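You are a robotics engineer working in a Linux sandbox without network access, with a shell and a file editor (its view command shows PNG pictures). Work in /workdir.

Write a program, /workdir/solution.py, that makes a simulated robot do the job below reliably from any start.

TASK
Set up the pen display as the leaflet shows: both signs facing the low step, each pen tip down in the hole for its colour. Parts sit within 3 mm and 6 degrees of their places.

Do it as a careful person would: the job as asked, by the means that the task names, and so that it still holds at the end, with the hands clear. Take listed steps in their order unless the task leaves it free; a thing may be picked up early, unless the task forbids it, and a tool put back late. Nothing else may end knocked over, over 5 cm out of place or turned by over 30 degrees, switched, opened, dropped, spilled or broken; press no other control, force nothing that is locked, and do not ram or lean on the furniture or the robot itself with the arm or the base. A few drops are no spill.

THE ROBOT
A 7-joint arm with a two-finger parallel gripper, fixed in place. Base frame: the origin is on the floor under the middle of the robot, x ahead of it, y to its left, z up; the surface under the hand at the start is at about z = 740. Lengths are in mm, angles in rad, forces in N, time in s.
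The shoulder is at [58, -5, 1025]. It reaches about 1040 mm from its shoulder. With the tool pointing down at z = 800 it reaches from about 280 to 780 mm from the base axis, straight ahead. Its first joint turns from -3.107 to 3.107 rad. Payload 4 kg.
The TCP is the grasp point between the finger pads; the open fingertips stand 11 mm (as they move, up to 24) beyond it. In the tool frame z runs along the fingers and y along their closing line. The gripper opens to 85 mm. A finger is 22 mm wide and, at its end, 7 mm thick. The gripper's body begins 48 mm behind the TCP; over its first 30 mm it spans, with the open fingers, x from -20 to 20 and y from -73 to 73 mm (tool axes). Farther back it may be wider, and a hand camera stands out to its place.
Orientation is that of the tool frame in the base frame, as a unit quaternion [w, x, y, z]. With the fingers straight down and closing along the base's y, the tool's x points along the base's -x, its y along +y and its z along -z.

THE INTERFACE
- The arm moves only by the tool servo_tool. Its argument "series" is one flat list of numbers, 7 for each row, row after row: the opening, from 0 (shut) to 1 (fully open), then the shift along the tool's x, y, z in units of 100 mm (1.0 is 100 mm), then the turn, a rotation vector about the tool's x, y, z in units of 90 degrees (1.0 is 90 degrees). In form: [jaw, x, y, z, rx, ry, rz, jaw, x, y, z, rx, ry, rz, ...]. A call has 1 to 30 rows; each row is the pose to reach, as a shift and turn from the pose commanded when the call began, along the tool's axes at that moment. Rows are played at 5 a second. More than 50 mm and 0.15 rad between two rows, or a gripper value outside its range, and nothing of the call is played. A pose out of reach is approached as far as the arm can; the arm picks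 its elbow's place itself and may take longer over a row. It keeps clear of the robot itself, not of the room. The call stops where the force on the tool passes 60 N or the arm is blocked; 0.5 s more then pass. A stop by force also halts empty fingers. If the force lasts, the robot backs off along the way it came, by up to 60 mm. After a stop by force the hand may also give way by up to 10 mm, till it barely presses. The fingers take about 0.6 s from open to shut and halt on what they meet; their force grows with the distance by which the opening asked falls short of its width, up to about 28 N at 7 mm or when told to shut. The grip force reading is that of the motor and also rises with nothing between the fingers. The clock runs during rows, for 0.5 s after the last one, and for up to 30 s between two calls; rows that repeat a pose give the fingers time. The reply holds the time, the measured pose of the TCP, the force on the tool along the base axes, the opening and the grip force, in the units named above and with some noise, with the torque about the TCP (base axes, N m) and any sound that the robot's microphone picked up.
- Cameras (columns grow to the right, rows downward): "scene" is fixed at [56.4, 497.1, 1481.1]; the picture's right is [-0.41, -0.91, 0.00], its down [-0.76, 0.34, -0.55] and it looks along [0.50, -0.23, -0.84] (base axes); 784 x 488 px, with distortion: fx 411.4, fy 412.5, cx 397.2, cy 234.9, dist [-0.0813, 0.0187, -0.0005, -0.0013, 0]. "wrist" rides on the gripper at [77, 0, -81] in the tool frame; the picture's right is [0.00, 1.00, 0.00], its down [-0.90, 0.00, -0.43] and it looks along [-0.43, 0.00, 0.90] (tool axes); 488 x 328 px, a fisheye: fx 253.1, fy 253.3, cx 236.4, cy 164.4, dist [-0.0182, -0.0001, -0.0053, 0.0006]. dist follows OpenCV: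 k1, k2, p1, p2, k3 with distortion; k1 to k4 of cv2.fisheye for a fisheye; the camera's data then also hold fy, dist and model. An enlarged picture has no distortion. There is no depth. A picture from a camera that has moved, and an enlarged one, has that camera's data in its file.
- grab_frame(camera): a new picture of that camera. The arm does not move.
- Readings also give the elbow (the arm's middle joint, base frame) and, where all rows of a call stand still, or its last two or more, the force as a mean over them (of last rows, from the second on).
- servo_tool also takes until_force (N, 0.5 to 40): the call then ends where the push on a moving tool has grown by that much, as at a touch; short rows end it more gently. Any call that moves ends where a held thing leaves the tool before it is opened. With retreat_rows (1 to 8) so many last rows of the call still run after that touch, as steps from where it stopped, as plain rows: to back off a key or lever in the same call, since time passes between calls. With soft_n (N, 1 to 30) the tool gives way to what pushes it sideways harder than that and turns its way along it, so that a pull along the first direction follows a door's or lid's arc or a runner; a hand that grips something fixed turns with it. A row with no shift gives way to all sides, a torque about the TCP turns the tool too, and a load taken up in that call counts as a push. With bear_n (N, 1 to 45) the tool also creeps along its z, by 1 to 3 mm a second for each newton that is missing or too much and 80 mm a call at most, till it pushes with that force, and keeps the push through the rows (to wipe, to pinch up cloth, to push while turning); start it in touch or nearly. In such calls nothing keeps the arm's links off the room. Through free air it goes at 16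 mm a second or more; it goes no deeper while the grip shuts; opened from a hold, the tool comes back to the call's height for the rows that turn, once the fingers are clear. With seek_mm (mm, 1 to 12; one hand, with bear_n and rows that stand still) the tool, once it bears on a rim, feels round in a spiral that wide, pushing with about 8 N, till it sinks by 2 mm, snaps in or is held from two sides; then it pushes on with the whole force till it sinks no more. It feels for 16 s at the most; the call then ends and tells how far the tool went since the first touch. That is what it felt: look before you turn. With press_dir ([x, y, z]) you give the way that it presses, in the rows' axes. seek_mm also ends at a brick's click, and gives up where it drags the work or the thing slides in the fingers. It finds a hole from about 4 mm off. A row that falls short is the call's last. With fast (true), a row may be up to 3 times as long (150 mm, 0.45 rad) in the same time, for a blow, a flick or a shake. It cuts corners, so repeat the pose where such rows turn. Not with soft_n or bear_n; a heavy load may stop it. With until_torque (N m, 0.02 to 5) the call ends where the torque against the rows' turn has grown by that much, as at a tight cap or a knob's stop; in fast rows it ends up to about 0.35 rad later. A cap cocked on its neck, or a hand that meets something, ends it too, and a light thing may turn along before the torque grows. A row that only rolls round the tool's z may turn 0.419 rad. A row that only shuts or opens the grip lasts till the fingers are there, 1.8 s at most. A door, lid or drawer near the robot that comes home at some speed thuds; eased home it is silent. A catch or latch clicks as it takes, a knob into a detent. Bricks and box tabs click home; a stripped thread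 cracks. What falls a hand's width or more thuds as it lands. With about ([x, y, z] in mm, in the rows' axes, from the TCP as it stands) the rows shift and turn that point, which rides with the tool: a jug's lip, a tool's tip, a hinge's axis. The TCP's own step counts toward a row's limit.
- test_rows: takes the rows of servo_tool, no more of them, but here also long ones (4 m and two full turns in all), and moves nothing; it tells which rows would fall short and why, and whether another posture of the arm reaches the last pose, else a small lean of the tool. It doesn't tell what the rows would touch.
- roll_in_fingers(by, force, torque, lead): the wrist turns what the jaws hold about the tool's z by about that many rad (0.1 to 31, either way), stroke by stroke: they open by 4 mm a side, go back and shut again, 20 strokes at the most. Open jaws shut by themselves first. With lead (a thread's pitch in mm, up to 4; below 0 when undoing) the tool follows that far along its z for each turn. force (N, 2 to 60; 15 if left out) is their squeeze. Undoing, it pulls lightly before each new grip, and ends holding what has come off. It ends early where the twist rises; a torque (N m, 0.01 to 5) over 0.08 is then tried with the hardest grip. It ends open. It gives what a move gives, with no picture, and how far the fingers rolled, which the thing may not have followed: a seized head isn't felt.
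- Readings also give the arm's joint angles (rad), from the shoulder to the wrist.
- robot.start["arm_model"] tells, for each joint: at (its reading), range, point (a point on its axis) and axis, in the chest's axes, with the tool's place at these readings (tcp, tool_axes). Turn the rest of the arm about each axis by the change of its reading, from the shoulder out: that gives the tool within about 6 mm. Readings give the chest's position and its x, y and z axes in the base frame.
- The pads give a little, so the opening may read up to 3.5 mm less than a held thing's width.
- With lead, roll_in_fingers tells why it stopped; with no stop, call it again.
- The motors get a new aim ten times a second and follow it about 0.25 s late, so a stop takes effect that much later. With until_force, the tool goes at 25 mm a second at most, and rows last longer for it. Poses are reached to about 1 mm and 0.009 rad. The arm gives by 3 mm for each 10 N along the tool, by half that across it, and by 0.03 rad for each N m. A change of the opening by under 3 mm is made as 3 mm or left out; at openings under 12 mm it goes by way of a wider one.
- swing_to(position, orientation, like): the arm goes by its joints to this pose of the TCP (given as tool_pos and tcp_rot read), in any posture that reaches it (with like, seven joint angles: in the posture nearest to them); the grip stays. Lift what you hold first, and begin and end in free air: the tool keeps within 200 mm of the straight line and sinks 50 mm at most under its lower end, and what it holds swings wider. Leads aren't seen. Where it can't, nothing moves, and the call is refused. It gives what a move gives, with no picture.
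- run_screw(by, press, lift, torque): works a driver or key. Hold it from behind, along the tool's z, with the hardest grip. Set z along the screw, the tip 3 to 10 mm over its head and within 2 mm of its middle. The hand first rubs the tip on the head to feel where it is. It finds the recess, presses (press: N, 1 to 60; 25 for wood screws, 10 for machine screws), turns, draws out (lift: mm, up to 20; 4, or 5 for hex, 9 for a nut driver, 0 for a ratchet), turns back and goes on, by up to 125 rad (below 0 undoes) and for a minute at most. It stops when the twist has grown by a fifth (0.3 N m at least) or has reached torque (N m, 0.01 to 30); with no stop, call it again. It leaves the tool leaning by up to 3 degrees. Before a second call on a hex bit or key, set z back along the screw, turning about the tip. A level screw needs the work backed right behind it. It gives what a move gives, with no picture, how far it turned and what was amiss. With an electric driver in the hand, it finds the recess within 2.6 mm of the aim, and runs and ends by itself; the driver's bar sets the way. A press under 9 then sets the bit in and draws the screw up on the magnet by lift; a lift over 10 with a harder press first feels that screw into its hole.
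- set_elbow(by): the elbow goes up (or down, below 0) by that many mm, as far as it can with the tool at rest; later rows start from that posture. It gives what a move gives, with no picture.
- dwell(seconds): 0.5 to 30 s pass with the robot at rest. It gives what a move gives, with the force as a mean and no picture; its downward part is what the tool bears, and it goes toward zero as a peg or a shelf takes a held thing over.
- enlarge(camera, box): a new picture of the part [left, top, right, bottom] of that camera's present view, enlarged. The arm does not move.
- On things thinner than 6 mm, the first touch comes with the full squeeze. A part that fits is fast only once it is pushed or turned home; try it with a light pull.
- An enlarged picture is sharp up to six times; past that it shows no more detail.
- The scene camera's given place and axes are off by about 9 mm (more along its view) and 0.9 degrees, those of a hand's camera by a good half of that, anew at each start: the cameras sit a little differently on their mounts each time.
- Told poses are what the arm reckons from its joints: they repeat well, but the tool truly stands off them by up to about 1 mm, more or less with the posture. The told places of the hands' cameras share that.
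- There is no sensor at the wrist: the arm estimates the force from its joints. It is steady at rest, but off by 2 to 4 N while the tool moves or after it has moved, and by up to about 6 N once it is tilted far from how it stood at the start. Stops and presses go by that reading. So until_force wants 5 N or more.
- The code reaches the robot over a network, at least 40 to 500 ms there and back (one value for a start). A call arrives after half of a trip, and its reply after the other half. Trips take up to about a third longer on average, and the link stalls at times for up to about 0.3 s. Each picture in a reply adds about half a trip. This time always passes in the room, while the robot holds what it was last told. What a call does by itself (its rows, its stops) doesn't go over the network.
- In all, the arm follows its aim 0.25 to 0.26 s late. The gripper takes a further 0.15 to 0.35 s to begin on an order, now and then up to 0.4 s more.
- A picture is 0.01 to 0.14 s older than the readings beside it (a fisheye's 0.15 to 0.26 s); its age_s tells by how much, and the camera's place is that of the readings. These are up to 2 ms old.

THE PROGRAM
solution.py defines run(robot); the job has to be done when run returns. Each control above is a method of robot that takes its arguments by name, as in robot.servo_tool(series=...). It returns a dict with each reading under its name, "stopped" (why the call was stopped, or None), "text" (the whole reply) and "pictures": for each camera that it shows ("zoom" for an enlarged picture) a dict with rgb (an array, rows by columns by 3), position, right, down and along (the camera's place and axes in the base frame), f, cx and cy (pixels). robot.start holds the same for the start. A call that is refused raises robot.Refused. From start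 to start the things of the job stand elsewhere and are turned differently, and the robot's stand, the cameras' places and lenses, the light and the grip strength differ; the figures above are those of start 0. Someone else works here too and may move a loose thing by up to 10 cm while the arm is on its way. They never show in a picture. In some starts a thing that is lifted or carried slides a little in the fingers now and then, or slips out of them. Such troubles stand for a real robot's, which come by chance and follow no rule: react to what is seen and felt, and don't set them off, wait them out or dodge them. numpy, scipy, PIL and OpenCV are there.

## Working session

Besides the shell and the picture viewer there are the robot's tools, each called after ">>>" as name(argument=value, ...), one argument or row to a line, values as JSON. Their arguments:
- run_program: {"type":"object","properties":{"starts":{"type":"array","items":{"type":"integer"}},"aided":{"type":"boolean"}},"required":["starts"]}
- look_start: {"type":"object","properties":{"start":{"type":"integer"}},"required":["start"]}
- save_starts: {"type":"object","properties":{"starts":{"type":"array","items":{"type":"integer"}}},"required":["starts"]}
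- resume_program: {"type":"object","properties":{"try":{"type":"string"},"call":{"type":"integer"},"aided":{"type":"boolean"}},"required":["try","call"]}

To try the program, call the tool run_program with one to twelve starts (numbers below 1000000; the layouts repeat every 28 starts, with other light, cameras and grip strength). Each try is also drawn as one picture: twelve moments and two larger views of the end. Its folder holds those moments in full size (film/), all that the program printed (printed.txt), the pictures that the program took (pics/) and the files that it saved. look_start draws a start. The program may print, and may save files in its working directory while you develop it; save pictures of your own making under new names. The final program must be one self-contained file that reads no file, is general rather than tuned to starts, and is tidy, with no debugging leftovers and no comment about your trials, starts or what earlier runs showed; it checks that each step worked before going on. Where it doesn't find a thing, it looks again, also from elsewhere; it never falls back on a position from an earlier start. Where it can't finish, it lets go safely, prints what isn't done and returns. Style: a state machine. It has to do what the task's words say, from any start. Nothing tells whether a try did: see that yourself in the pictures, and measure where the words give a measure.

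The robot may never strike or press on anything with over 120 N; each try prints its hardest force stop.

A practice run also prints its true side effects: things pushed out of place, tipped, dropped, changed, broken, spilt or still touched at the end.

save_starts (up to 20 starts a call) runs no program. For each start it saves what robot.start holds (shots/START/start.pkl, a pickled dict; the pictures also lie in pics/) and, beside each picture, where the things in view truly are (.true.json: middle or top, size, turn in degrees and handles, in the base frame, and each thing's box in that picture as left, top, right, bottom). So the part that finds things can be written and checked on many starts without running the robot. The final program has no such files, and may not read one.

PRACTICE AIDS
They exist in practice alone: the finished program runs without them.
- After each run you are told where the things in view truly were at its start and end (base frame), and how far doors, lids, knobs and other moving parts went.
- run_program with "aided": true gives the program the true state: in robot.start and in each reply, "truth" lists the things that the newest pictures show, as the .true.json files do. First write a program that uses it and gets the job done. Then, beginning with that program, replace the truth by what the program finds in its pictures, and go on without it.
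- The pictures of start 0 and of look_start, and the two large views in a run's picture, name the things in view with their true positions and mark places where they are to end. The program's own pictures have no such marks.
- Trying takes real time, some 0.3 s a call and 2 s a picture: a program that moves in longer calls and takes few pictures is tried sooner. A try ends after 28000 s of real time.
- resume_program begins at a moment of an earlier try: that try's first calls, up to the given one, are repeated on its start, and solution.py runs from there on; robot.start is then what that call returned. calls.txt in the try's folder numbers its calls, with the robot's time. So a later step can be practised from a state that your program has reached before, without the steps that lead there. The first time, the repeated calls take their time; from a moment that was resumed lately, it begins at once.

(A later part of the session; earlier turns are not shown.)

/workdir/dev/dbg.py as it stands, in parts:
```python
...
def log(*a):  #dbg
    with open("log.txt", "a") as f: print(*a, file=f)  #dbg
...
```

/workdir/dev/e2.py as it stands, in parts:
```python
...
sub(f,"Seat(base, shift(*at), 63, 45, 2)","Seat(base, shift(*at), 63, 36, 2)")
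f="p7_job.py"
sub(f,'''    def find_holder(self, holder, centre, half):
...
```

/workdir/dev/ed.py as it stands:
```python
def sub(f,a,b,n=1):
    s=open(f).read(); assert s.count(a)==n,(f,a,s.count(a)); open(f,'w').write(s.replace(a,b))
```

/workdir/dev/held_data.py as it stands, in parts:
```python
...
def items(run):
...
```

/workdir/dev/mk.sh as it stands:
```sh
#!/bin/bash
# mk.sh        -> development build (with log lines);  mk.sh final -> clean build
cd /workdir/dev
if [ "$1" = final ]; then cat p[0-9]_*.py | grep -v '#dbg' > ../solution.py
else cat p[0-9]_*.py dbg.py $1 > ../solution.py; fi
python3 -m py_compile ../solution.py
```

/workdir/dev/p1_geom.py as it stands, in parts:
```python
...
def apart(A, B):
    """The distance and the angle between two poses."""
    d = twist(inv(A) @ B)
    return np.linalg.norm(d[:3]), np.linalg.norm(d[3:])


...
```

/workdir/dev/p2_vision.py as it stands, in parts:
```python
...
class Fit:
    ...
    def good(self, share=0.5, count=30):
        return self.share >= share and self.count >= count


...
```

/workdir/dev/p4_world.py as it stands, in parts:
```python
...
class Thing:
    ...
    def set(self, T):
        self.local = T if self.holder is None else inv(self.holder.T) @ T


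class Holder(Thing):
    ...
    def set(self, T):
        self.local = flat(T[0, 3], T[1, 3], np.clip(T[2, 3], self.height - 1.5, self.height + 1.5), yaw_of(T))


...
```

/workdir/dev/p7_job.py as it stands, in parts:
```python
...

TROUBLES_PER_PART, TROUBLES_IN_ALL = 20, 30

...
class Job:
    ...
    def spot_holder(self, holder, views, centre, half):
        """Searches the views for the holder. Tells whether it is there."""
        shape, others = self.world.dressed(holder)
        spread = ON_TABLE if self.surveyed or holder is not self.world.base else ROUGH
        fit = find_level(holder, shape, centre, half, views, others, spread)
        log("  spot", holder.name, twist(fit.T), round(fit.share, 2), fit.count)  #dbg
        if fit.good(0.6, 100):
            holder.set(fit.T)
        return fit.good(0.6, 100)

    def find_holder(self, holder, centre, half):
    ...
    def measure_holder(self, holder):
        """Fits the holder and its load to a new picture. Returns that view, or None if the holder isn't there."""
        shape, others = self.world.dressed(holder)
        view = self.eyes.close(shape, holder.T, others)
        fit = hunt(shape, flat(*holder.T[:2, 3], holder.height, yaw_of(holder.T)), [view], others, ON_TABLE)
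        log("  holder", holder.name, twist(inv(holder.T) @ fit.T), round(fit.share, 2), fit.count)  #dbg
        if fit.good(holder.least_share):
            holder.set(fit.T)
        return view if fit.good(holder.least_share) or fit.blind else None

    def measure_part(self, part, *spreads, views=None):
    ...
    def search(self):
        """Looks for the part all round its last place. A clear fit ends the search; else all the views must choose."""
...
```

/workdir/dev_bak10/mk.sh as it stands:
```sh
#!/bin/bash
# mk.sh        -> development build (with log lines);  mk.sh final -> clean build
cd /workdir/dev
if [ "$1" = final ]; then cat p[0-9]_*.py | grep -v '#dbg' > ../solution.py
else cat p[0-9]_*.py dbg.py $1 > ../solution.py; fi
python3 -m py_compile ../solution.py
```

```bash
cd /workdir/dev; cat p4_world.py
```

```text
# ---------------------------------------------------------------- the things on the table

class Thing:
    """Something with a shape. Its pose is local, in the frame of the holder that it rests on, if it has one."""

    def __init__(self, name, shape):
        self.name, self.shape, self.holder, self.local = name, shape, None, None

    @property
    def known(self):
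        return self.local is not None and (self.holder is None or self.holder.known)

    @property
    def T(self):
        return self.local if self.holder is None else self.holder.T @ self.local

    @property
    def centre(self):
        return apply(self.T, self.shape.middle)

    def set(self, T):
        self.local = T if self.holder is None else inv(self.holder.T) @ T


class Holder(Thing):
    """The base or a board: it lies level on the table, with its top at this height.

    A fit with less than least_share of its edges suggests that it has been moved."""

    def __init__(self, name, shape, outline, height):
        super().__init__(name, shape)
        self.outline, self.height, self.least_share = outline, height, 0.62

    def set(self, T):
        self.local = flat(T[0, 3], T[1, 3], np.clip(T[2, 3], self.height - 1.5, self.height + 1.5), yaw_of(T))


class Seat:
    """A place for a part on a holder.

    Heights count from the seated part: it first touches at sink and is surely in below caught. The hand aims
    for drop, with the part's top tipped toward the front by tilt."""

    def __init__(self, holder, local, sink=0.0, caught=4.0, drop=-1.5, tilt=0.0):
        self.holder, self.local = holder, local
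        self.sink, self.caught, self.drop, self.tilt = sink, caught, drop, tilt

    @property
    def T(self):
        return self.holder.T @ self.local


class Part(Thing):
    """A piece of the display, due at this step. seat is its seat on the base, place the one that it now sits in."""

    def __init__(self, name, step, kind, place, seat, hue=None):
        super().__init__(name, kind.shape)
        self.step, self.kind, self.seat, self.hue = step, kind, seat, hue
        self.place = self.last_pose = None
        self.troubles, self.drags, self.failed_grasps = 0, 0, []
        if place:
            self.sit(place, place.local)

    @property
    def done(self):
        return self.place is self.seat

    def sit(self, place, local):
        self.place, self.holder, self.local = place, place.holder, local

    def rest_on(self, holder, T):
        self.place, self.holder = None, holder
        self.set(T)

    def lose(self):
        if self.known:
            self.last_pose = self.T
        self.place = self.holder = self.local = None


class Grasp:
    """The tool's pose in the part's frame, the part's width there and the gaps for taking it and for letting go.

    For a shallow grasp the fingertips must be right down on what the part lies on."""

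    def __init__(self, T, widths, cost=0.0, shallow=False):
        self.T, self.widths, self.cost, self.shallow = T, widths, cost, shallow
        self.width, self.opening, self.parting = widths


class Kind:
    """How a sort of part is handled.

    play is the doubt about it in its seat; spins are the turns about its upright axis that leave it the same;
    lies are the turns from upright to the ways it can lie; a fit with a share of clear_fit leaves no doubt."""

    def __init__(self, shape, grasps, play, spins, lies, clear_fit=0.78):
        self.shape, self.grasps, self.play, self.spins, self.lies = shape, grasps, play, spins, lies
        self.clear_fit = clear_fit
        self.points = np.vstack([box_points(box) for box in shape.boxes])
        self.balance = np.unique(np.round(self.points / 7), axis=0).mean(0) * 7

    def alike(self, A, B):
        """Whether the part takes up much the same room at both poses."""
        a, b = apply(A, self.points[::9]), apply(B, self.points)
        return np.linalg.norm(a[:, None] - b, axis=2).min(1).max() < 9

    def miss(self, A, B):
        """How far the part's middle moves from A to B, as a share of what a seat allows, and how far it turns."""
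        step = inv(A) @ B
        way = apply(step, self.shape.middle) - self.shape.middle
        if self.shape is PEN:
            return np.linalg.norm(way / (6, 6, 12)), angle_of(step[2, 2])
        return np.linalg.norm(way) / 2.6, apart(A, B)[1]

    def lying(self, lie, x, y, z, yaw=0.0):
        """Its pose when it lies in this way on a surface at height z, with its centre of mass over x, y."""
        T = pose(turn=lie) @ shift(*-self.balance)
        return flat(x, y, z - apply(T, self.shape.points)[:, 2].min(), yaw) @ T

    def upper_face(self, T):
        """A frame on top of the lying part, over its centre of mass, with x along its length and z out of it."""
        along = T[:3, np.argmax(self.shape.high - self.shape.low)]
        up = UP if self.shape is PEN else T[:3, np.argmax(np.abs(T[2, :3]))]
        across = unit(np.cross(up * np.sign(up[2]), along))
        frame = shift(*apply(T, self.balance))
        frame[:3, :3] = np.stack([along, across, np.cross(along, across)], -1)
        return frame @ shift(0, 0, 5.5 if self.shape is PEN else apply(inv(frame) @ T, self.points)[:, 2].max())


SLANTS = (0.65, 0.92, np.pi / 2, 2.0, 2.25)


def both_ends(x, z, widths, lean=0.0, cost=0.0):
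    """Grasps across a long part with the camera toward either end."""
    return [Grasp(flat(0, 0, 0, yaw) @ hand_down((x, 0, z), 0, lean), widths, cost) for yaw in HALF_TURNS]


def lying_grasps(frames, widths, thickness, slants=SLANTS, cost=14):
    """Grasps with the fingertips on a part that lies down; the slanted ones can stand it up.

    In each frame x points up from the lying part and z toward the end that will be on top."""
    grasps, reach = [], finger_reach(widths[0])
    for slant in slants:
        for camera, sign in ((0, 1), (np.pi, -1)):
            hand = hand_down((0, 0, 0), camera, sign * slant) @ shift(0, 0, 6 - reach)
            lowest = apply(hand, [(11, 0, reach), (-11, 0, reach)])[:, 0].min()
            grasps += [Grasp(frame @ shift(0.5 - thickness / 2 - lowest) @ hand, widths, cost, thickness < 8)
                       for frame in frames]
    return grasps


def side_grasps():
    """Best is the grasp over the centre of mass, leaning away from the post; the others need less reach."""
    places = [(16, 72, 0.4, 0), (16, 72, 0.52, 2)] + [(-22, z, lean, 5 + 10 * lean + (z - 42) / 20)
                                                      for lean in (0, 0.12, 0.24, 0.36, 0.48) for z in (42, 60)]
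    return ([Grasp(hand_down((0, y, z), -np.pi / 2, lean), (6, 22, 20), cost) for y, z, lean, cost in places]
            + lying_grasps([flat(0, 57, z, yaw) for z in (112, 160) for yaw in HALF_TURNS], (22, 34, 32), 6))


def rail_grasps():
    """Best is the deep grasp; the others need less room."""
    places = [(-6, 15.8, 45, 0), (-6, 21.5, 46, 3), (-6, 21.5, 42, 4), (-30, 21.5, 42, 6), (30, 21.5, 42, 6)]
    return [grasp for x, z, opening, cost in places
            for grasp in both_ends(x, z, (36, opening, min(opening, 44)), 0, cost)]


def riser_grasps():
    """Best is the deep grasp; the others need less room."""
    return [grasp for z, opening, cost in ((30, 52, 0), (42, 48, 3), (50, 43, 6))
            for grasp in both_ends(-6, z, (36, opening, 44), 0, cost)]


def sign_grasps(height, z, widths):
    """A sign is pinched from above. One that lies is taken by its edges, if need be near an end, beyond the notch."""
    grasps = [grasp for x in (4, 30, 55) for lean in (0, 0.2, -0.2, 0.4, -0.4, 0.6, -0.6)
              for grasp in both_ends(x, z + 8 * abs(lean), widths, lean, x / 20 + 5 * abs(lean))]
    for along, slants in ((0, SLANTS), (55, SLANTS), (83, SLANTS[:3])):
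        frames = [flat(0, 0, height / 2, yaw) @ pose(turn=(0, np.pi / 2, 0)) @ flat(0, 0, along, face)
                  for yaw in HALF_TURNS for face in (np.pi / 2, -np.pi / 2)]
        grasps += lying_grasps(frames, (height, height + 10, height + 8), 4, slants, 14 + along / 12)
    return grasps


def pen_grasps():
    """Best is the grasp along a standing pen. The last ones tip the hand away from what a pen stands or lies beside."""
    rolled = [flat(0, 0, z, roll) for z in (30, 52, 75, 98, 120) for roll in (0.15, -0.15)]
    return ([Grasp(hand_down((0, 0, 134), yaw), (11, 28, 19)) for yaw in QUARTER_TURNS]
            + lying_grasps([shift(0, 0, z) for z in (30, 60, 90, 122)], (11, 24, 19), 11)
            + [Grasp(hand_down((0, 0, 140), yaw, lean), (11, 21, 19), 9)
               for yaw in QUARTER_TURNS for lean in (0, 0.25, -0.25)]
            + lying_grasps(rolled, (11, 19, 19), 5.4, [np.pi / 2], 22))


HALF_TURNS, QUARTER_TURNS, EIGHTH_TURNS = (np.arange(n) * 2 * np.pi / n for n in (2, 4, 8))
UPRIGHT, X_UP, X_DOWN = (0, 0, 0), (0, -np.pi / 2, 0), (0, np.pi / 2, 0)
Y_UP, Y_DOWN = (np.pi / 2, 0, 0), (-np.pi / 2, 0, 0)
SIGN_PLAY = doubt([1.5, 1.5, 0.7], [0.03, 0.003, 0.008])

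SIDES = Kind(SIDE, side_grasps(), doubt([1.5, 1.5, 0.7], [0.004, 0.012, 0.01]), [0], [X_UP, X_DOWN])
RISERS = Kind(RISER, riser_grasps(), doubt([2, 2, 1], [0.01, 0.01, 0.02]), HALF_TURNS, [UPRIGHT], 0.65)
RAILS = Kind(RAIL, rail_grasps(), doubt([2, 2, 0.7], [0.005, 0.005, 0.02]), HALF_TURNS, [UPRIGHT])
PRICES = Kind(PRICE, sign_grasps(32, 36, (4, 20, 8)), SIGN_PLAY, [0], [Y_UP, Y_DOWN], 0.66)
HEADERS = Kind(HEADER, sign_grasps(50, 41, (4, 20, 18)), SIGN_PLAY, [0], [Y_UP, Y_DOWN], 0.66)
PENS = Kind(PEN, pen_grasps(), doubt([1, 1, 1], [0.02, 0.02, 1e-4], shift(0, 0, 40)), QUARTER_TURNS, [X_UP])
STAND, SIGNS = (SIDES, RISERS, RAILS), (PRICES, HEADERS)

SIDE_HUE, RISER_HUE, PRICE_HUE = 39, 182, 51

# The leaflet's pens, back row first, with their hue in degrees and their seats.
PEN_SEATS = [("green", 147, (-40, 24, 25.5)), ("blue", 220, (0, 24, 25.5)), ("purple", 263, (40, 24, 25.5)),
             ("red", 354, (-40, -22, -6.5)), ("gold", 39, (0, -22, -6.5)), ("pink", 330, (40, -22, -6.5))]


class World:
    """What is known of the table's things. The parts are listed in the leaflet's order.

    rests are the boards' seats for each kind; at spots a part can be laid down or stood on end for a new grasp."""

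    def __init__(self, hand):
        self.hand = hand
        base = self.base = Holder("base", BASE, BASE, TABLE_Z + 24)
        parts_board = self.parts_board = Holder("parts board", PARTS_BOARD, BOARD, TABLE_Z + 18)
        pen_board = self.pen_board = Holder("pen board", PEN_BOARD, BOARD, TABLE_Z + 18)
        self.holders = [base, pen_board, parts_board]
        side_slots = [Seat(parts_board, shift(x, 55, 0), 14) for x in (0, -75)]
        rail_rests = [Seat(parts_board, shift(0, y, 8), 2) for y in (-109, -52)]
        sign_slots = [Seat(pen_board, shift(0, y, -8), 8, 5.5) for y in (40, 105)]
        sockets = [Seat(pen_board, shift(x, y, 0), 40, 25, drop=2) for y in (-100, -40) for x in (-60, 0, 60)]
        self.rests = {SIDES: side_slots, RISERS: [], RAILS: rail_rests, PRICES: sign_slots, HEADERS: sign_slots,
                      PENS: sockets}
        self.spots = {kind: [] for kind in self.rests}
        for kind, holder, x, y, yaws in ((SIDES, base, -40, 0, EIGHTH_TURNS), (SIDES, base, 40, 0, EIGHTH_TURNS),
                                         (PRICES, parts_board, 0, 62, EIGHTH_TURNS),
                                         (HEADERS, parts_board, 0, 62, EIGHTH_TURNS),
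                                         (PENS, parts_board, 0, 55, QUARTER_TURNS[1::2])):
            self.spots[kind] += [Seat(holder, kind.lying(lie, x, y, 0, yaw)) for lie in kind.lies for yaw in yaws]
        for kind in SIGNS:
            self.spots[kind] += [Seat(parts_board, kind.lying(end, 0, 55, -14, yaw), 14, 8)
                                 for end in (X_UP, X_DOWN) for yaw in QUARTER_TURNS[1::2]]
        self.riser = Part("riser", 2, RISERS, None, Seat(base, shift(0, 24, -6), 6, 2.5), RISER_HUE)
        price_seat = Seat(base, shift(0, -54, 4), 22, 10.5, drop=4, tilt=0.07)
        self.signs = [Part("price sign", 5, PRICES, sign_slots[0], price_seat, PRICE_HUE),
                      Part("header sign", 5, HEADERS, sign_slots[1], Seat(base, shift(0, 57, 164), 26, 9.5))]
        self.pens = [Part(f"{colour} pen", 6, PENS, socket, Seat(base, shift(*at), 63, 36, 2), hue)
                     for (colour, hue, at), socket in zip(PEN_SEATS, sockets)]
        self.parts = [Part("left side", 1, SIDES, side_slots[0], Seat(base, shift(-75, 0, 0), 14), SIDE_HUE),
                      Part("right side", 1, SIDES, side_slots[1], Seat(base, shift(75, 0, 0), 14), SIDE_HUE),
                      self.riser,
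                      Part("low rail", 3, RAILS, rail_rests[0], Seat(base, shift(0, -22, 48), 12)),
                      Part("high rail", 4, RAILS, rail_rests[1], Seat(base, shift(0, 24, 80), 12)),
                      *self.signs, *self.pens]

    def free(self, seats):
        return [seat for seat in seats if all(part.place is not seat for part in self.parts)]

    def seats_for(self, part):
        """The free seats on the boards and the base that the part would fit."""
        return self.free(self.rests[part.kind] + [other.seat for other in self.parts if other.kind is part.kind])

    def stopovers(self, part):
        """The rests and spots that have room for the part."""
        return [seat for seat in self.free(self.rests[part.kind]) + self.spots[part.kind]
                if self.gap(apply(seat.T, part.kind.points), part, seat.holder) > 3]

    def dressed(self, holder):
        """The holder with the parts in its seats as one shape, and what else may hide it."""
        load = [part for part in self.parts if part.holder is holder and part.place]
        shape = joined([(holder.shape, (0, 0, 0))] + [(part.shape, part.place.local[:3, 3]) for part in load])
        return shape, self.solids(holder, *load)

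    def standing(self, *left_out):
        return [t for t in self.holders + self.parts if t.known and t not in left_out and t.holder is not self.hand]

    def solids(self, *left_out):
        """What may hide edges in a picture."""
        things = [t for t in self.holders + self.parts if t.known and t not in left_out]
        return [(t.shape.boxes, t.T, -0.3 if t in self.holders else 2.2 if t.shape is PEN else 0.6) for t in things]

    def gap(self, points, *left_out, most=30.0):
        """The points' least distance from the table and the things on it, up to most; below zero inside of one."""
        columns = np.ascontiguousarray(points.T)
        least = min(most, columns[2].min() - TABLE_Z)
        for thing in self.standing(*left_out):
            T, boxes, margin = thing.T, thing.shape.boxes, 1.5 * max(least, 0) + 3
            corners = apply(T, thing.shape.corners)
            near = ((columns > corners.min(0)[:, None] - margin) & (columns < corners.max(0)[:, None] + margin)).all(0)
            if near.any():
                local = apply(inv(T), points[near]).T
                outside = np.maximum(boxes[:, 0, :, None] - local, local - boxes[:, 1, :, None]).max(1)
                least = min(least, outside.min() - 1.6 * (thing.shape is PEN))
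        return least

    def can_be_at(self, part, T):
        """Whether the part can be at T: sunk into a holder only at a seat, and no deeper than that goes."""
        def lowest(T):
            return apply(T, part.kind.points)[:, 2].min()

        seats = self.seats_for(part) + [spot for spot in self.spots[part.kind] if spot.sink]
        leeway = 12 if part.kind is PENS else 5
        return (any(apart(seat.T, T)[0] < 35 and seat.T[:3, 2] @ T[:3, 2] > 0.7 and lowest(T) > lowest(seat.T) - leeway
                    for seat in seats) or self.gap(apply(T, part.kind.points), *self.parts) > -3.5)

    def rested(self, part, T):
        """T made level and set onto the table or a holder, if the part is so near to lying there."""
        points = part.kind.points
        for lie in part.kind.lies:
            up = T[:3, :3] @ pose(turn=lie)[2, :3]
            if up[2] > np.cos(0.045):
                level = turn_about(apply(T, part.kind.balance), np.cross(up, UP)) @ T
                clearance = self.gap(apply(level, points) + 6 * UP, *self.parts) - 6 - 1.65 * (part.kind is PENS)
                if abs(clearance) < 4:
                    return shift(0, 0, -clearance) @ level
        return T

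    def fallen(self, part, T):
        """Where the part would meet something if it fell from T without turning."""
        points = apply(T, part.kind.points)
        return shift(0, 0, -next(h for h in range(0, 1500, 2) if self.gap(points - h * UP, part) < 1)) @ T

    def lift_to_free(self, part, T):
        """How far the part must rise from T to be free of what it sits in or on."""
        points = apply(T, part.kind.points)
        return 5 + next((h for h in range(6, 76, 2) if self.gap(points + h * UP, part) > 1.5), 76)

    def lift_needed(self, points, margin=25.0):
        """How far the points must rise to pass over everything."""
        lift = TABLE_Z + 75 - points[:, 2].min()
        for thing in self.standing():
            level = flat(*thing.T[:3, 3], yaw_of(thing.T))
            local = apply(inv(level), points)
            corners = apply(inv(level) @ thing.T, thing.shape.corners).reshape(-1, 8, 3)
            for low, high in zip(corners.min(1), corners.max(1)):
                over = ((local[:, :2] > low[:2] - margin) & (local[:, :2] < high[:2] + margin)).all(1)
                if over.any():
                    lift = max(lift, high[2] + 18 - local[over, 2].min())
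        return lift
```

```bash
cd /workdir/dev; cat p6_move.py; grep -n "class Fit" -A22 p2_vision.py; cat lg.sh; cat hooks.py; cat dbg.py; cat resume.txt faults.txt mode.txt
```

```text
# ---------------------------------------------------------------- moving among the things

DRAG_OPENING = 36
SWING_HEIGHT = TABLE_Z + 440


class Transfer:
    """One move of a part: the grasp, the seat that it goes to and its pose there, in the holder's frame."""

    def __init__(self, grasp, seat, seated, cost):
        self.grasp, self.seat, self.seated, self.cost = grasp, seat, seated, cost

    @property
    def T(self):
        return self.seat.holder.T @ self.seated


def strokes(kind, way, length):
    """Poses of the fingertips on a part's upper face for dragging it this way, each with how far they and the part go.

    They press behind its middle, so that its leading edge doesn't dig in. A pen that goes sideways rolls:
    half as far as the fingertips, and only until it nears their edge."""
    across = QUARTER_TURNS[1::2]
    if kind is not PENS:
        holds = [(yaw, lean, 11 * np.sign(lean)) for yaw in (QUARTER_TURNS if kind is SIDES else across)
                 for lean in (0.15, -0.15, 0.4, -0.4, 0.6, -0.6)]
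    elif abs(way[0]) > 0.5:
        holds = [(yaw, 0, edge) for yaw in across for edge in (0, 7, -7)]
    else:
        return [(hand_down((9 - gain) * way, yaw), 2 * gain, gain) for gain in (16, 11, 6, 3) for yaw in across]
    return [(hand_down(-5 * way, yaw, lean) @ shift(-edge), length, length) for yaw, lean, edge in holds]


class Mover:
    """Chooses poses and ways for the hand that keep clear of the things and within the arm's reach."""

    def __init__(self, arm, world):
        self.arm, self.world = arm, world

    def body(self, T):
        """Points all over the hand at T and what it holds, with room for that to slide and swing down."""
        points = [apply(T, hand_points(round(self.arm.width))[::3])]
        for part in self.world.parts:
            if part.holder is self.arm:
                overhang = np.linalg.norm((apply(T @ part.local, part.kind.balance) - apply(T, (0, 0, 10)))[:2])
                points += [apply(T @ part.local, part.kind.points) - sag * UP for sag in (0, 20 + 1.6 * overhang)]
        return np.vstack(points)

    def rising(self, T, height):
        """The way up from T: straight as far as the arm reaches, then tipping."""
        height = max(height, 0)
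        return [T, shift(0, 0, self.arm.headroom(T, height)) @ T, self.arm.reachable(shift(0, 0, height) @ T)]

    def sinking(self, T):
        """The way down to T from the hand's present height."""
        return self.rising(T, self.arm.aim[2, 3] - T[2, 3])[::-1]

    def above(self, T, least, margin):
        """T raised until the hand is over all that stands within margin of it."""
        return self.rising(T, max(least, self.world.lift_needed(self.body(T), margin)))[-1]

    def run_up(self, pick, opening):
        """A pose behind a grasp that the hand can come straight down to, past the part itself."""
        def room(T):
            return min(self.world.gap(apply(T, hand_points(opening)) + h * UP, most=2) for h in range(0, 140, 10))

        return max((shift(0, 0, 6) @ pick @ shift(0, 0, -back) for back in (24, 36, 48)), key=room)

    def vantage(self, target, yaw, distance):
        """A pose from which the hand camera has the target in the clear part of its picture."""
        target = np.asarray(target, float)
        for far in distance + 30 * np.arange(8):
            T = self.arm.reachable(hand_down(target + (far - 81) * UP, yaw) @ shift(0.27 * far - 77), target)
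            if self.world.gap(self.body(T)) > 20:
                break
        return T

    def legs_to(self, goal):
        """The way to the goal: straight if that is free, else over the things between and then down.

        The elbow may sink where the hand tips much, so that is done high up."""
        arm, world = self.arm, self.world
        path = arm.crossing(arm.aim, goal)
        tipping = max(goal[2, 2], arm.aim[2, 2]) > -0.7 and apart(goal, arm.aim)[1] > 0.3
        if not tipping and all(world.gap(self.body(T)) >= 30 and arm.stretch(T) < 2 for T in path):
            return [path]
        level = max(TABLE_Z + 330 * tipping, *(T[2, 3] + max(world.lift_needed(self.body(T)), 0) for T in path))
        for height in level + np.array([0, 20, 40, 70]):
            across = [arm.reachable(shift(0, 0, height - T[2, 3]) @ T) for T in path]
            if all(world.gap(self.body(T)) >= 14 for T in across):
                break
        log("  way", round(min(world.gap(self.body(T)) for T in across), 1), "level", round(height))  #dbg
        return [self.rising(arm.aim, height - arm.aim[2, 3]) + across, self.rising(goal, height - goal[2, 3])[::-1]]

    def travel(self, goal):
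        arm = self.arm
        for last_try in (False, False, True):
            if arm.twisted or last_try:
                arm.play(arm.through(self.rising(arm.aim, SWING_HEIGHT - arm.aim[2, 3])))
                arm.unwind(SWING_HEIGHT)
            for leg in self.legs_to(goal):
                if not arm.play(arm.through(leg) + leg[-1:]):
                    log("  travel stop", arm.reply["stopped"], arm.joints)  #dbg
                    if np.linalg.norm(arm.force) > 15:
                        raise Trouble("the hand met something on its way")
                    break
                arm.keep_elbow_up()
            distance, angle = apart(goal, arm.T)
            if distance < 5 and angle < 0.04:
                return
            log("  travel miss", distance, angle, arm.reply["stopped"], arm.joints)  #dbg
        raise Trouble("the hand did not get there")

    # ---- choosing grasps

    def hand_cost(self, part, T, opening, lift):
        """How awkward it is to have the hand at T, and to come and go; infinite where it lacks room or reach."""
        stretch, roll = self.arm.stretch(shift(0, 0, lift) @ T), abs(self.arm.roll_at(T))
        if T[2, 2] > -0.45 or stretch > 7:
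            return np.inf
        points, gap = apply(T, hand_points(opening)), 2.0
        for up, back in ((1.5, 0), (1.5, 15), (6, 24), (20, 0), (30, 30)):
            gap = self.world.gap(points + up * UP - back * T[:3, 2], part, most=gap)
            if gap < -1:
                return np.inf
        return 2 - gap + 0.3 * max(stretch + 5, 0) + 0.15 * roll + 2 * max(roll - 2.7, 0)

    def puts(self, part, seat, grasps, onward):
        """The moves into the seat. onward(T) is the cost of what has to follow from there."""
        spins = part.kind.spins if seat is part.seat or part.kind is PENS else HALF_TURNS
        for spin in spins if seat.local[2, 2] > 0.9 else [0]:
            seated = seat.local @ flat(0, 0, 0, spin)
            rest = onward(seat.holder.T @ seated)
            for grasp in grasps if rest < np.inf else ():
                hand = seat.holder.T @ shift(0, -60 * seat.tilt) @ seated @ grasp.T
                cost = self.hand_cost(part, hand, grasp.parting, seat.sink + 8)
                looks_back = 1 + (seated @ grasp.T)[1, 0] if seat is part.seat else 0
                if cost < np.inf:
                    yield Transfer(grasp, seat, seated, rest + cost + grasp.cost + 3 * looks_back)

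    def cheapest(self, part, T, moves):
        """The cheapest of the moves for a part at T, with its whole cost; infinite if none can take it there."""
        lift, best = self.world.lift_to_free(part, T), (np.inf, None)
        for move in moves:
            if move.cost < best[0]:
                cost = move.cost + self.hand_cost(part, T @ move.grasp.T, move.grasp.opening, lift)
                cost += 4 * part.failed_grasps.count(move.grasp)
                best = min(best, (cost, move), key=lambda option: option[0])
        return best

    def routes(self, part, grasps):
        """Yields the moves into the part's seat, then those that come one, two and three new grasps before them."""
        seats, moves = [part.seat], None
        for _ in range(4):
            later = moves and [move for move in moves if move.grasp in part.kind.grasps]
            found = [move for seat in seats for move in self.puts(
                part, seat, grasps, lambda T: 0.0 if later is None else self.cheapest(part, T, later)[0])]
            moves = list({move.grasp: move for move in sorted(found, key=lambda move: -move.cost)}.values())[::-1]
            yield moves
            seats = self.world.stopovers(part)

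    def plan(self, part):
        """The part's next move, if any: to its seat or, where no grasp serves at both ends, to a stopover."""
        options = (self.cheapest(part, part.T, moves) for moves in self.routes(part, part.kind.grasps))
        return next((move for cost, move in options if cost < np.inf), None)

    def replan(self, part, grasp):
        """The next move, if any, of a part that is held in this grasp."""
        return next((move for moves in self.routes(part, part.kind.grasps + [grasp]) for move in moves
                     if move.grasp is grasp), None)

    def drag_ways(self, part):
        """Yields places for the fingertips on a part that they can't get round, with their step and the part's."""
        world, top, points = self.world, part.kind.upper_face(part.T), apply(part.T, part.kind.points)
        if top[2, 2] < 0.9 or np.ptp(points @ top[:3, 2]) > 40:
            return
        moves = [move for moves in self.routes(part, part.kind.grasps) for move in moves]
        room = min(world.gap(points + 3 * UP, part), 1.0)

        def steps(way, length):
            return [shift(*top[:3, :3] @ way * length * k) for k in (0, 0.4, 0.8, 1)]

        for length in (16, 30, 45, 60, 80, 110, 140, 175):
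            for angle in EIGHTH_TURNS[[2, 6, 0, 4, 1, 3, 5, 7]][:4 if part.kind is PENS else 8]:
                way = np.array([np.cos(angle), np.sin(angle), 0])
                slide = steps(way, length)
                if (all(world.gap(apply(step, points) + 3 * UP, part) >= room for step in slide)
                        and all(self.cheapest(part, step @ part.T, moves)[0] < np.inf for step in slide[2:])):
                    options = [(top @ tips @ shift(0, 0, -finger_reach(DRAG_OPENING)), steps(way, stroke), gain)
                               for tips, stroke, gain in strokes(part.kind, way, length)]
                    costs = [sum(self.hand_cost(part, step @ hand, DRAG_OPENING, 0) for step in path) - 2 * gain
                             for hand, path, gain in options]
                    if min(costs) < np.inf:
                        hand, path, gain = options[np.argmin(costs)]
                        yield hand, path[-1], steps(way, gain)[-1]
152:class Fit:
153-    """A fitted pose and the share of the expected edge points that were found. It is blind if too few were in view."""
154-
155-    def __init__(self, T, share, expected):
156-        self.T, self.share, self.count, self.blind = T, float(share), round(share * expected), expected < 35
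157-
158-    def good(self, share=0.5, count=30):
159-        return self.share >= share and self.count >= count
160-
161-
162-def doubt(shifts, turns, frame=np.eye(4)):
163-    """Maps unit errors to twists of a shape that may shift and turn by so much along and about the frame's axes."""
164-    axes, spread = frame[:3, :3], np.zeros((6, 6))
165-    spread[:3, :3], spread[3:, 3:] = axes * shifts, axes * turns
166-    spread[:3, 3:] = np.cross(frame[:3, 3], spread[3:, 3:].T).T
167-    return spread
168-
169-
170-def refine(shape, T, views, others, spread, reaches=(4, 3, 2, 1.5, 1.5), prior=None):
171-    """Pulls the pose onto the edges. spread is the doubt about the prior pose."""
172-    prior = T if prior is None else prior
173-    stiffness = 4.0 * np.linalg.inv(spread @ spread.T)
174-    offsets = weights = np.zeros(0)
#!/bin/bash
# lg.sh run_dir from_pattern [n]
sed -n "/$2/,\$p" /workdir/runs/$1/log.txt | grep -v -E "^  (way|holder|print|elbow|loose|seen)" | sed 's/  */ /g' | cut -c1-${4:-170} | head -${3:-60}
MODE = open("/workdir/dev/mode.txt").read().split() or [""]
START = int(os.getcwd().split("start")[-1])
RNG = np.random.default_rng(START)
FAULTS = {}
if MODE[0] == "faults":
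    FAULTS = eval(open("/workdir/dev/faults.txt").read()).get(START, {})
def true_name(p):
    return {"left side": "stepped side", "right side": "stepped side", "riser": "riser block", "low rail": "pen rail", "high rail": "pen rail"}.get(p.name, p.name.replace(" pen", " click pen"))
def truths(job):
    seen = {}
    for cam in ("scene", "wrist"):
        for t in job.robot.grab_frame(camera=cam).get("truth", []): seen[t["name"], tuple(t["centre"])] = t
    return list(seen.values())
def resume(job):
    return None
def let_slip(job, h, along=0.0):
    arm = job.arm; w = arm.width
    if along:
        goal = job.mover.above(job.hand_for(job.transfer.seat.sink + 8), 15, 25)
        rows = arm.through(job.mover.legs_to(goal)[0]); k = max(1, int(len(rows) * along))
        arm.play(rows[:k]); more = rows[k:k + 3] or [arm.aim]
    else:
        rows = arm.line(shift(0, 0, h) @ arm.aim, 30)
        more = arm.line(shift(0, 0, arm.headroom(arm.aim, h + 60)) @ arm.aim, 20, rows[-1])
        arm.play(rows)
    arm.jaw = (w + 4) / 85
    arm.play([arm.aim] * 2); job.part.lose()
    arm.play(more + more[-1:] * 2)
def hook(job, state):
    log(f"[{job.arm.reply['t']:.0f}]", state.__name__, job.part.name if job.part else "", "J", job.arm.joints.round(1))
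    if state.__name__ == "carry" and job.part.name in FAULTS:
        f = FAULTS.pop(job.part.name)
        def slip():
            let_slip(job, *f)
            raise Trouble("injected slip")
        return slip
    if state.__name__ == "choose" and "until" in FAULTS and not [k for k in FAULTS if k != "until"] and all(p.done for p in job.world.parts if p.step <= FAULTS["until"]):
        return job.park
def verdict(job):
    try:
        seen = truths(job)
        if not seen: return
        b = [t for t in seen if t["name"] == "resin base"][0]
        B = flat(*b["centre"][:2], 764, yaw_of(job.world.base.T)); out = []
        for p in job.world.parts:
            if "until" in FAULTS and p.step > FAULTS["until"]: continue
            want = apply(B @ p.seat.local, p.shape.middle)
            c = [t for t in seen if t["name"] == true_name(p)]
            if not c: out.append(p.name[:5] + "?"); continue
            t = min(c, key=lambda t: np.linalg.norm(t["centre"] - want)); d = np.linalg.norm(t["centre"] - want)
            log("  END", p.name, (inv(B)[:3, :3] @ (t["centre"] - want)).round(1), round(d, 1), t["tilt"])
            if p in job.world.signs and abs(wrap(np.radians(t["yaw"] - b["yaw"]))) > 0.2: out.append(p.name + " BACKWARDS")
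            if d > (3.3 if p.kind is PENS else 2.8) or min(t["tilt"], 180 - t["tilt"] if p.kind is RAILS else 999) > 5: out.append(f"{p.name} {d:.1f}mm {t['tilt']}deg")
        print("VERDICT", out or "ok", "t", round(job.arm.reply["t"]))
    except Exception as e:
        print("verdict failed", repr(e))

# ---- saving and restoring the job's state, for resume_program
def _shared(job, old=False):
    objs = [job.robot, job.arm, job.eyes, job.mover]
    for k in (SIDES, RISERS, RAILS, PRICES, HEADERS, PENS): objs += [k, k.shape] + (k.grasps[:old] if old and k is PENS else k.grasps)
    return objs + [BASE, PEN_BOARD, PARTS_BOARD, BOARD]
def save_state(job, state):
    ids = {id(o): k for k, o in enumerate(_shared(job))}
    classes = {c: c.__name__ for c in (World, Holder, Part, Seat, Transfer, Grasp)}
    class P(pickle.Pickler):
        def persistent_id(self, o):
            if isinstance(o, type) and o in classes: return classes[o]
            return ids.get(id(o))
    d = {k: getattr(job, k) for k in ("world", "part", "transfer", "origin", "attempts", "troubles", "surveyed")}
    os.makedirs("states", exist_ok=True)
    with open(f"states/{job.arm.reply['t']:07.1f}_{state.__name__}.pkl", "wb") as f:
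        P(f).dump((d, job.eyes.mount, job.eyes.told_mount, job.arm.jaw, job.arm.aim, (state.__name__, job.eyes.white)))
def load_state(job, file):
    n = int(file.split("/runs/")[1][:3]); objs = _shared(job, 44 if n <= 49 else 56 if n <= 53 else 0)
    class U(pickle.Unpickler):
        def persistent_load(self, k): return globals()[k] if isinstance(k, str) else objs[k]
    d, job.eyes.mount, job.eyes.told_mount, job.arm.jaw, job.arm.aim, name = U(open(file, "rb")).load()
    name, job.eyes.white = name if isinstance(name, tuple) else (name, np.ones(3))
    job.__dict__.update(d); job.mover.world = job.world
    for h in job.world.holders: h.__dict__.setdefault("least_share", 0.62)
    for p in job.world.parts: p.__dict__.setdefault("failed_grasps", []); p.__dict__.setdefault("drags", 0)
    return getattr(job, name)
def resume(job):
    files = [f for f in open("/workdir/dev/resume.txt").read().split() if f"start{START}/" in f]
    if job.robot.start["t"] > 0.5: return load_state(job, min(files, key=lambda f: abs(float(os.path.basename(f).split("_")[0]) - job.robot.start["t"])))
_hook = hook
def hook(job, state):
    if state.__name__ in ("choose", "survey", "search", "locate", "take", "insert"): save_state(job, state)
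    return _hook(job, state)
def run(robot):
    if robot.start["t"] > 0.5 and "wrist" not in robot.start.get("pictures", {}):
        robot.start["pictures"] = robot.grab_frame(camera="wrist")["pictures"]
    Job(robot).run()
import time, os, pickle, glob  #dbg
np.set_printoptions(precision=3, suppress=True, linewidth=190)  #dbg
def log(*a):  #dbg
    with open("log.txt", "a") as f: print(*a, file=f)  #dbg
exec(open("/workdir/dev/hooks.py").read()) if os.path.exists("/workdir/dev/hooks.py") else None  #dbg
/workdir/runs/051_start246/states/00334.0_take.pkl
{109: {"until": 5},
 117: {"price sign": (30,), "header sign": (30,), "until": 5},
 118: {"price sign": (50,), "header sign": (50,), "until": 5},
 119: {"price sign": (70,), "header sign": (70,), "until": 5},
 120: {"price sign": (0,.12), "header sign": (0,.1), "until": 5},
 121: {"price sign": (0,.18), "header sign": (0,.15), "until": 5},
 122: {"price sign": (40,), "header sign": (60,), "until": 5},
}
faults
```

```bash
cd /workdir; ls runs | tail -15; cd dev; ./lg.sh 055_start1018 "holder|spot|TROUBLE|STATE|drag|state" 400 170 | tail -130
```

```text
053_start1009
053_start1010
053_start1011
055_start1003
055_start1012
055_start1013
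055_start1014
055_start1015
055_start1016
055_start1017
055_start1018
055_start1019
055_start1020
055_start1021
055_start1022
```

```bash
cd /workdir/runs/055_start1018; cat printed.txt | head -50; grep -n -E "^\[|spot|TROUBLE|holder|drag" log.txt | sed -n '/header/,$p' | sed 's/  */ /g; s/ J \[.*//' | cut -c1-130 | awk 'NR>0' | grep -v "holder base\|holder pen" | head -230
```

```text
carry header sign: the fingers are empty
take header sign: the fingers are empty
carry header sign: the fingers are empty
follow_holder header sign: the fingers are empty
drag header sign: it is not under the fingers
put_back header sign: the fingers are empty
Not done: header sign
VERDICT ['header sign BACKWARDS', 'header sign 254.8mm 90deg'] t 2131
160:[392] approach header sign
164:[402] take header sign
167:[409] carry header sign
169:TROUBLE the fingers are empty 411.1 0.0 stopped in row 6: the held thing left the tool; the commanded pose is now the measured
170:[411] recover header sign
171:[415] survey header sign
174: holder parts board [-0.439 -1.911 -0.297 0. -0. -0.001] 0.83 341
175:[428] choose header sign
176:[428] search header sign
187:[474] choose header sign
188:[474] approach header sign
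192:[497] take header sign
195:TROUBLE the fingers are empty 506.6 38.9 stopped in row 6: the held thing left the tool; the commanded pose is now the measure
196:[507] recover header sign
197:[514] survey header sign
201: holder parts board [-0.124 0.217 -0.054 -0. 0. 0.002] 0.81 343
202:[531] choose header sign
203:[531] search header sign
214:[577] choose header sign
215:[577] approach header sign
219:[598] take header sign
227:[608] carry header sign
229:TROUBLE the fingers are empty 611.6 0.0 stopped in row 12: the held thing left the tool; the commanded pose is now the measure
230:[612] recover header sign
231:[615] survey header sign
234: holder parts board [ 0.398 0.039 -0.272 -0. 0. 0.001] 0.86 346
235:[630] choose header sign
236:[630] search header sign
247:[676] choose header sign
248:[676] approach header sign
252:[696] take header sign
260:[708] carry header sign
263: holder parts board [ 0.069 -0.687 0.547 -0. 0. 0. ] 0.56 63
264:[718] follow_holder header sign
266:TROUBLE the fingers are empty 723.6 29.6 stopped in row 18: the held thing left the tool; the commanded pose is now the measur
267:[724] recover header sign
268:[727] survey header sign
271: holder parts board [-0.164 -0.366 -0.355 -0. 0. 0.003] 0.72 297
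272:[742] choose header sign
273:[742] search header sign
286:[791] choose header sign
287:[791] drag header sign
288: drag [-80.178 813.518 768.702 -2.255 -1.76 -0.457] [ -7.288 -29.101 -0. ]
289:[819] locate header sign
300:[831] search header sign
314:[889] choose header sign
315:[889] drag header sign
316: drag [-77.051 808.669 768.702 -2.268 -1.746 -0.46 ] [-25.93 -15.088 0. ]
317:[914] locate header sign
328:[926] search header sign
342:[981] choose header sign
343:[981] drag header sign
344: drag [-87.535 809.334 768.702 -2.266 -1.747 -0.459] [-11.449 -43.519 -0. ]
345:[1006] locate header sign
356:[1018] search header sign
369:[1072] choose header sign
370:[1072] drag header sign
371: drag [-86.624 800.034 768.702 -2.261 -1.754 -0.458] [-51.644 -30.544 0. ]
372:[1099] locate header sign
383:[1111] search header sign
397:[1168] choose header sign
398:[1168] drag header sign
399: drag [-92.148 800.863 768.702 -2.26 -1.755 -0.458] [-68.82 -40.79 -0. ]
400:TROUBLE it is not under the fingers 1191.1 35.7 None
401:[1191] recover header sign
402:[1199] survey header sign
405: holder parts board [-0.061 0.252 0.565 0. 0. -0.004] 0.78 344
406:[1215] locate header sign
417:[1228] choose header sign
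418:[1228] drag header sign
419: drag [-92.677 801.152 768.702 -2.261 -1.753 -0.458] [-120.509 -71.258 0. ]
421:[1266] locate header sign
432:[1278] search header sign
446:[1334] choose header sign
447:[1334] drag header sign
448: drag [-96.161 804.562 768.702 -2.259 -1.755 -0.458] [ -3.958 -15.503 0. ]
449:[1359] locate header sign
460:[1372] choose header sign
461:[1372] approach header sign
465:[1388] take header sign
473:[1400] carry header sign
476: holder parts board [-0.431 0.035 0.255 -0. 0. -0.002] 1.0 48
477:[1419] insert header sign
478: holder parts board [0.518 0.446 0.075 0. 0. 0.001] 0.88 119
482:[1422] release header sign
483:[1426] locate header sign
495:[1446] choose header sign
496:[1446] approach header sign
499:[1456] take header sign
506:[1466] carry header sign
509: holder parts board [ 0.106 0.025 -0.616 0. 0. -0.001] 0.67 195
510:[1477] insert header sign
511: holder parts board [-0.223 -0.106 0.442 0. 0. -0.001] 0.54 42
512:[1477] follow_holder header sign
514: spot parts board [ 93.303 651.298 757.587 -0. 0. -0.879] 0.96 154
515:[1485] rethink header sign
516:[1485] carry header sign
518: holder parts board [-0.025 -0.159 -0.09 0. 0. -0.002] 0.67 197
519:[1500] insert header sign
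520: holder parts board [ 0.38 -0.081 0.168 0. 0. -0. ] 0.61 47
524:[1503] release header sign
525:[1507] locate header sign
536:[1520] choose header sign
537:[1520] approach header sign
540:[1529] take header sign
548:[1541] carry header sign
551: holder parts board [ 0.122 -0.56 0.415 -0. 0. 0.003] 0.5 53
552:[1551] follow_holder header sign
554: spot parts board [ 6.082 614.067 758.004 -0. 0. -2.39 ] 0.8 48
556: spot parts board [239.338 455.592 757.869 0. 0. 0.163] 0.87 144
557:[1569] rethink header sign
558:[1569] put_back header sign
560:TROUBLE the fingers are empty 1585.0 39.1 stopped in row 10: the held thing left the tool; the commanded pose is now the measu
561:[1585] recover header sign
562:[1590] survey header sign
565: holder parts board [ 0.694 0.566 0.125 0. -0. -0. ] 0.28 67
566: spot parts board [288.163 500.129 757.979 -0. -0. -0.733] 0.44 130
567: spot parts board [ 93.374 651.516 757.354 -0. -0.001 -0.88 ] 0.86 387
568:[1613] choose header sign
569:[1613] search header sign
581:[1664] choose header sign
582:[1664] approach header sign
585:[1674] take header sign
593:[1685] carry header sign
596: holder parts board [ 0.362 -0.862 0.736 -0. 0. 0.002] 0.49 52
597:[1695] follow_holder header sign
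599: spot parts board [ 38.942 613.164 757.994 0. -0. 2.349] 0.84 49
601: spot parts board [239.991 455.566 757.942 0. 0. 0.163] 0.84 145
602:[1715] rethink header sign
603:[1715] put_back header sign
605:[1741] survey header sign
609: holder parts board [ 0.366 0.336 0.069 0. -0. -0.001] 0.27 64
610: spot parts board [288.324 500.184 757.954 -0. -0. -0.733] 0.47 140
611: spot parts board [ 93.807 651.743 757.245 -0. -0.001 -0.88 ] 0.88 393
612:[1768] locate header sign
623:[1785] choose header sign
624:[1785] approach header sign
628:[1798] take header sign
636:[1810] carry header sign
639: holder parts board [ 0.036 -1.295 0.879 -0. 0. 0.003] 0.67 70
640:[1826] insert header sign
641: holder parts board [ 0.597 0.237 0.128 -0. 0. -0.001] 0.73 121
645:[1830] release header sign
646:[1834] locate header sign
664:[1849] choose header sign
665:[1849] approach green pen
670:[1866] take green pen
673:[1874] carry green pen
676:[1885] insert green pen
680:[1891] release green pen
681:[1895] check_pen green pen
684:[1901] choose green pen
685:[1901] approach blue pen
690:[1908] take blue pen
693:[1916] carry blue pen
696:[1927] insert blue pen
700:[1933] release blue pen
701:[1937] check_pen blue pen
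704:[1943] choose blue pen
705:[1943] approach purple pen
710:[1950] take purple pen
713:[1958] carry purple pen
716:[1968] insert purple pen
720:[1974] release purple pen
721:[1978] check_pen purple pen
724:[1984] choose purple pen
725:[1984] approach red pen
730:[1992] take red pen
733:[2000] carry red pen
736:[2012] insert red pen
740:[2018] release red pen
741:[2022] check_pen red pen
744:[2028] choose red pen
745:[2028] approach gold pen
751:[2034] take gold pen
754:[2042] carry gold pen
757:[2054] insert gold pen
761:[2060] release gold pen
762:[2064] check_pen gold pen
765:[2070] choose gold pen
766:[2070] approach pink pen
771:[2076] take pink pen
774:[2084] carry pink pen
777:[2095] insert pink pen
781:[2101] release pink pen
782:[2105] check_pen pink pen
785:[2111] choose pink pen
786:[2111] inspect
797:[2124] park
```

```bash
cd /workdir/runs; python3 - <<'E'
import glob,re,numpy as np
rows=[]
for f in sorted(glob.glob('0[345]*/log.txt')):
    L=open(f).read().split('\n')
    last={}
    for i,l in enumerate(L):
        m=re.match(r'  holder (base|pen board|parts board) \[(.*)\] ([\d.]+) (\d+)',l)
        if m and float(m[3])<0.62:
            nxt=[x for x in L[i+1:i+12] if x.startswith('  spot '+m[1])]
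            prev=[x for x in L[:i] if x.startswith('  spot '+m[1]) or (m[1]=='base' and x.startswith('  base '))]
            def xy(x): return np.array(re.search(r'\[(.*?)\]',x)[1].split(),float)[:2]
            d=[round(float(np.linalg.norm(xy(x)-xy(prev[-1]))),1) for x in nxt] if prev else None
            sh=np.array(m[2].split(),float)
            rows.append((int(m[4]),float(m[3]),round(float(np.linalg.norm(sh[:2])),1),m[1],f.split('/')[0],d))
for r in sorted(rows):
    if r[0]<130: print(r)
print(len(rows))
E
grep -m1 "^  base" 055_start1018/log.txt
```

```text
(0, 0.0, 0.0, 'base', '033_start112', [])
(0, 0.0, 0.0, 'base', '033_start112', [])
(0, 0.0, 0.0, 'base', '052_start246', None)
(0, 0.0, 0.0, 'base', '052_start246', None)
(0, 0.0, 0.0, 'base', '052_start246', None)
(0, 0.0, 0.0, 'parts board', '052_start246', None)
(1, 0.5, 0.5, 'base', '033_start112', [])
(42, 0.54, 0.2, 'parts board', '055_start1018', [1.4])
(47, 0.61, 0.4, 'parts board', '055_start1018', [])
(52, 0.49, 0.9, 'parts board', '055_start1018', [66.6, 244.7])
(53, 0.5, 0.6, 'parts board', '055_start1018', [94.8, 244.2])
(63, 0.56, 0.7, 'parts board', '055_start1018', [])
(64, 0.27, 0.5, 'parts board', '055_start1018', [65.8, 244.7])
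(67, 0.28, 0.9, 'parts board', '055_start1018', [66.1, 244.3])
(68, 0.57, 2.9, 'parts board', '030_start106', [1.1])
(113, 0.48, 4.2, 'parts board', '030_start107', [15.4])
98
  base [253.225 414.146 763.997   0.      0.      0.162] residual 0.46787653738505236 [-0.122  2.509 -0.023 -0.001 -0.002 -0.002]
```

```bash
cd /workdir/runs; python3 - <<'E'
import glob,re,numpy as np,collections
D=collections.defaultdict(list)
for f in sorted(glob.glob('05[015]*/log.txt')):
    st=''
    for l in open(f):
        if l.startswith('['): st=' '.join(l.split(' J ')[0].split()[1:]); st=re.sub(r'\w+ pen$','pen',st)
        m=re.match(r'  holder (base|pen board|parts board) \[(.*)\] ([\d.]+) (\d+)',l)
        if m and float(m[3])>0: D[m[1],st].append(int(m[4])/float(m[3]))
for k,v in sorted(D.items()):
    if min(v)<220: print(k,len(v),np.percentile(v,[0,10,50]).round())
E
```

```text
('base', 'carry high rail') 23 [191. 216. 268.]
('base', 'insert riser') 24 [166. 168. 212.]
('parts board', 'carry header sign') 7 [ 48.  82. 106.]
('parts board', 'insert header sign') 4 [ 77.  77. 107.]
```

```bash
cd /workdir/dev; cp -r /workdir/dev /workdir/dev_bak11; cat ed.py; python3 - <<'E'
from ed import sub
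sub('p7_job.py','''        """Fits the holder and its load to a new picture. Returns that view, or None if the holder isn't there."""
''','''        """Fits the holder and its load to a new picture. Returns that view, or None if the holder isn't there.

        Less is asked where a part in the hand hides most of it."""
''')
sub('p7_job.py','''        return view if fit.good(holder.least_share) or fit.blind else None
''','''        return view if fit.good(holder.least_share) or fit.blind or (fit.count < 70 and fit.share > 0.45) else None
''')
sub('p7_job.py','''        """Searches the views for the holder. Tells whether it is there."""
''','''        """Searches the views for the holder. Tells whether it is there, and not just another one that is like it."""
''')
sub('p7_job.py','''        if fit.good(0.6, 100):
            holder.set(fit.T)
        return fit.good(0.6, 100)
''','''        taken = [other.T for other in self.world.holders if self.surveyed and other is not holder]
        found = fit.good(0.6, 100) and all(apart(fit.T, T)[0] > 100 for T in taken)
        if found:
            holder.set(fit.T)
        return found
''')
sub('p7_job.py','TROUBLES_PER_PART, TROUBLES_IN_ALL = 20, 30','TROUBLES_PER_PART, TROUBLES_IN_ALL = 30, 40')
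E
./mk.sh; ls ../runs/055_start1018/states | sed -n '40,100p'; grep -n "" ../runs/055_start1018/calls.txt | sed -n '1,3p'
```

```text
def sub(f,a,b,n=1):
    s=open(f).read(); assert s.count(a)==n,(f,a,s.count(a)); open(f,'w').write(s.replace(a,b))
00791.4_choose.pkl
00819.3_locate.pkl
00831.3_search.pkl
00888.8_choose.pkl
00914.0_locate.pkl
00926.3_search.pkl
00981.1_choose.pkl
01005.5_locate.pkl
01018.1_search.pkl
01072.0_choose.pkl
01098.7_locate.pkl
01110.9_search.pkl
01168.0_choose.pkl
01198.9_survey.pkl
01214.8_locate.pkl
01228.0_choose.pkl
01265.6_locate.pkl
01277.9_search.pkl
01334.3_choose.pkl
01358.9_locate.pkl
01371.6_choose.pkl
01387.9_take.pkl
01418.9_insert.pkl
01426.2_locate.pkl
01446.4_choose.pkl
01455.8_take.pkl
01477.0_insert.pkl
01500.0_insert.pkl
01507.1_locate.pkl
01519.7_choose.pkl
01528.9_take.pkl
01590.4_survey.pkl
01613.3_choose.pkl
01613.3_search.pkl
01663.9_choose.pkl
01674.2_take.pkl
01741.0_survey.pkl
01767.5_locate.pkl
01784.9_choose.pkl
01798.0_take.pkl
01825.7_insert.pkl
01834.5_locate.pkl
01849.4_choose.pkl
01865.5_take.pkl
01885.1_insert.pkl
01900.9_choose.pkl
01907.7_take.pkl
01927.2_insert.pkl
01943.3_choose.pkl
01949.5_take.pkl
01968.3_insert.pkl
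01984.5_choose.pkl
01991.7_take.pkl
02012.4_insert.pkl
02028.2_choose.pkl
02034.3_take.pkl
02053.7_insert.pkl
02069.7_choose.pkl
02075.8_take.pkl
02095.3_insert.pkl
02111.1_choose.pkl
1:1 4.8 s servo_tool
2:2 7.6 s servo_tool
3:3 7.7 s grab_frame
```

```bash
cd /workdir/dev; grep -n -E " 15(0[6-9]|1[0-9]|20)\.[0-9] s" ../runs/055_start1018/calls.txt; echo /workdir/runs/055_start1018/states/01519.7_choose.pkl > resume.txt; grep -n "n <= 53" hooks.py | cut -c1-200
```

```text
488:488 1507.1 s servo_tool
489:489 1510.8 s servo_tool
490:490 1510.8 s enlarge
491:491 1515.8 s servo_tool
492:492 1518.3 s servo_tool
493:493 1519.7 s servo_tool
494:494 1519.8 s enlarge
75:    n = int(file.split("/runs/")[1][:3]); objs = _shared(job, 44 if n <= 49 else 56 if n <= 53 else 0)
```

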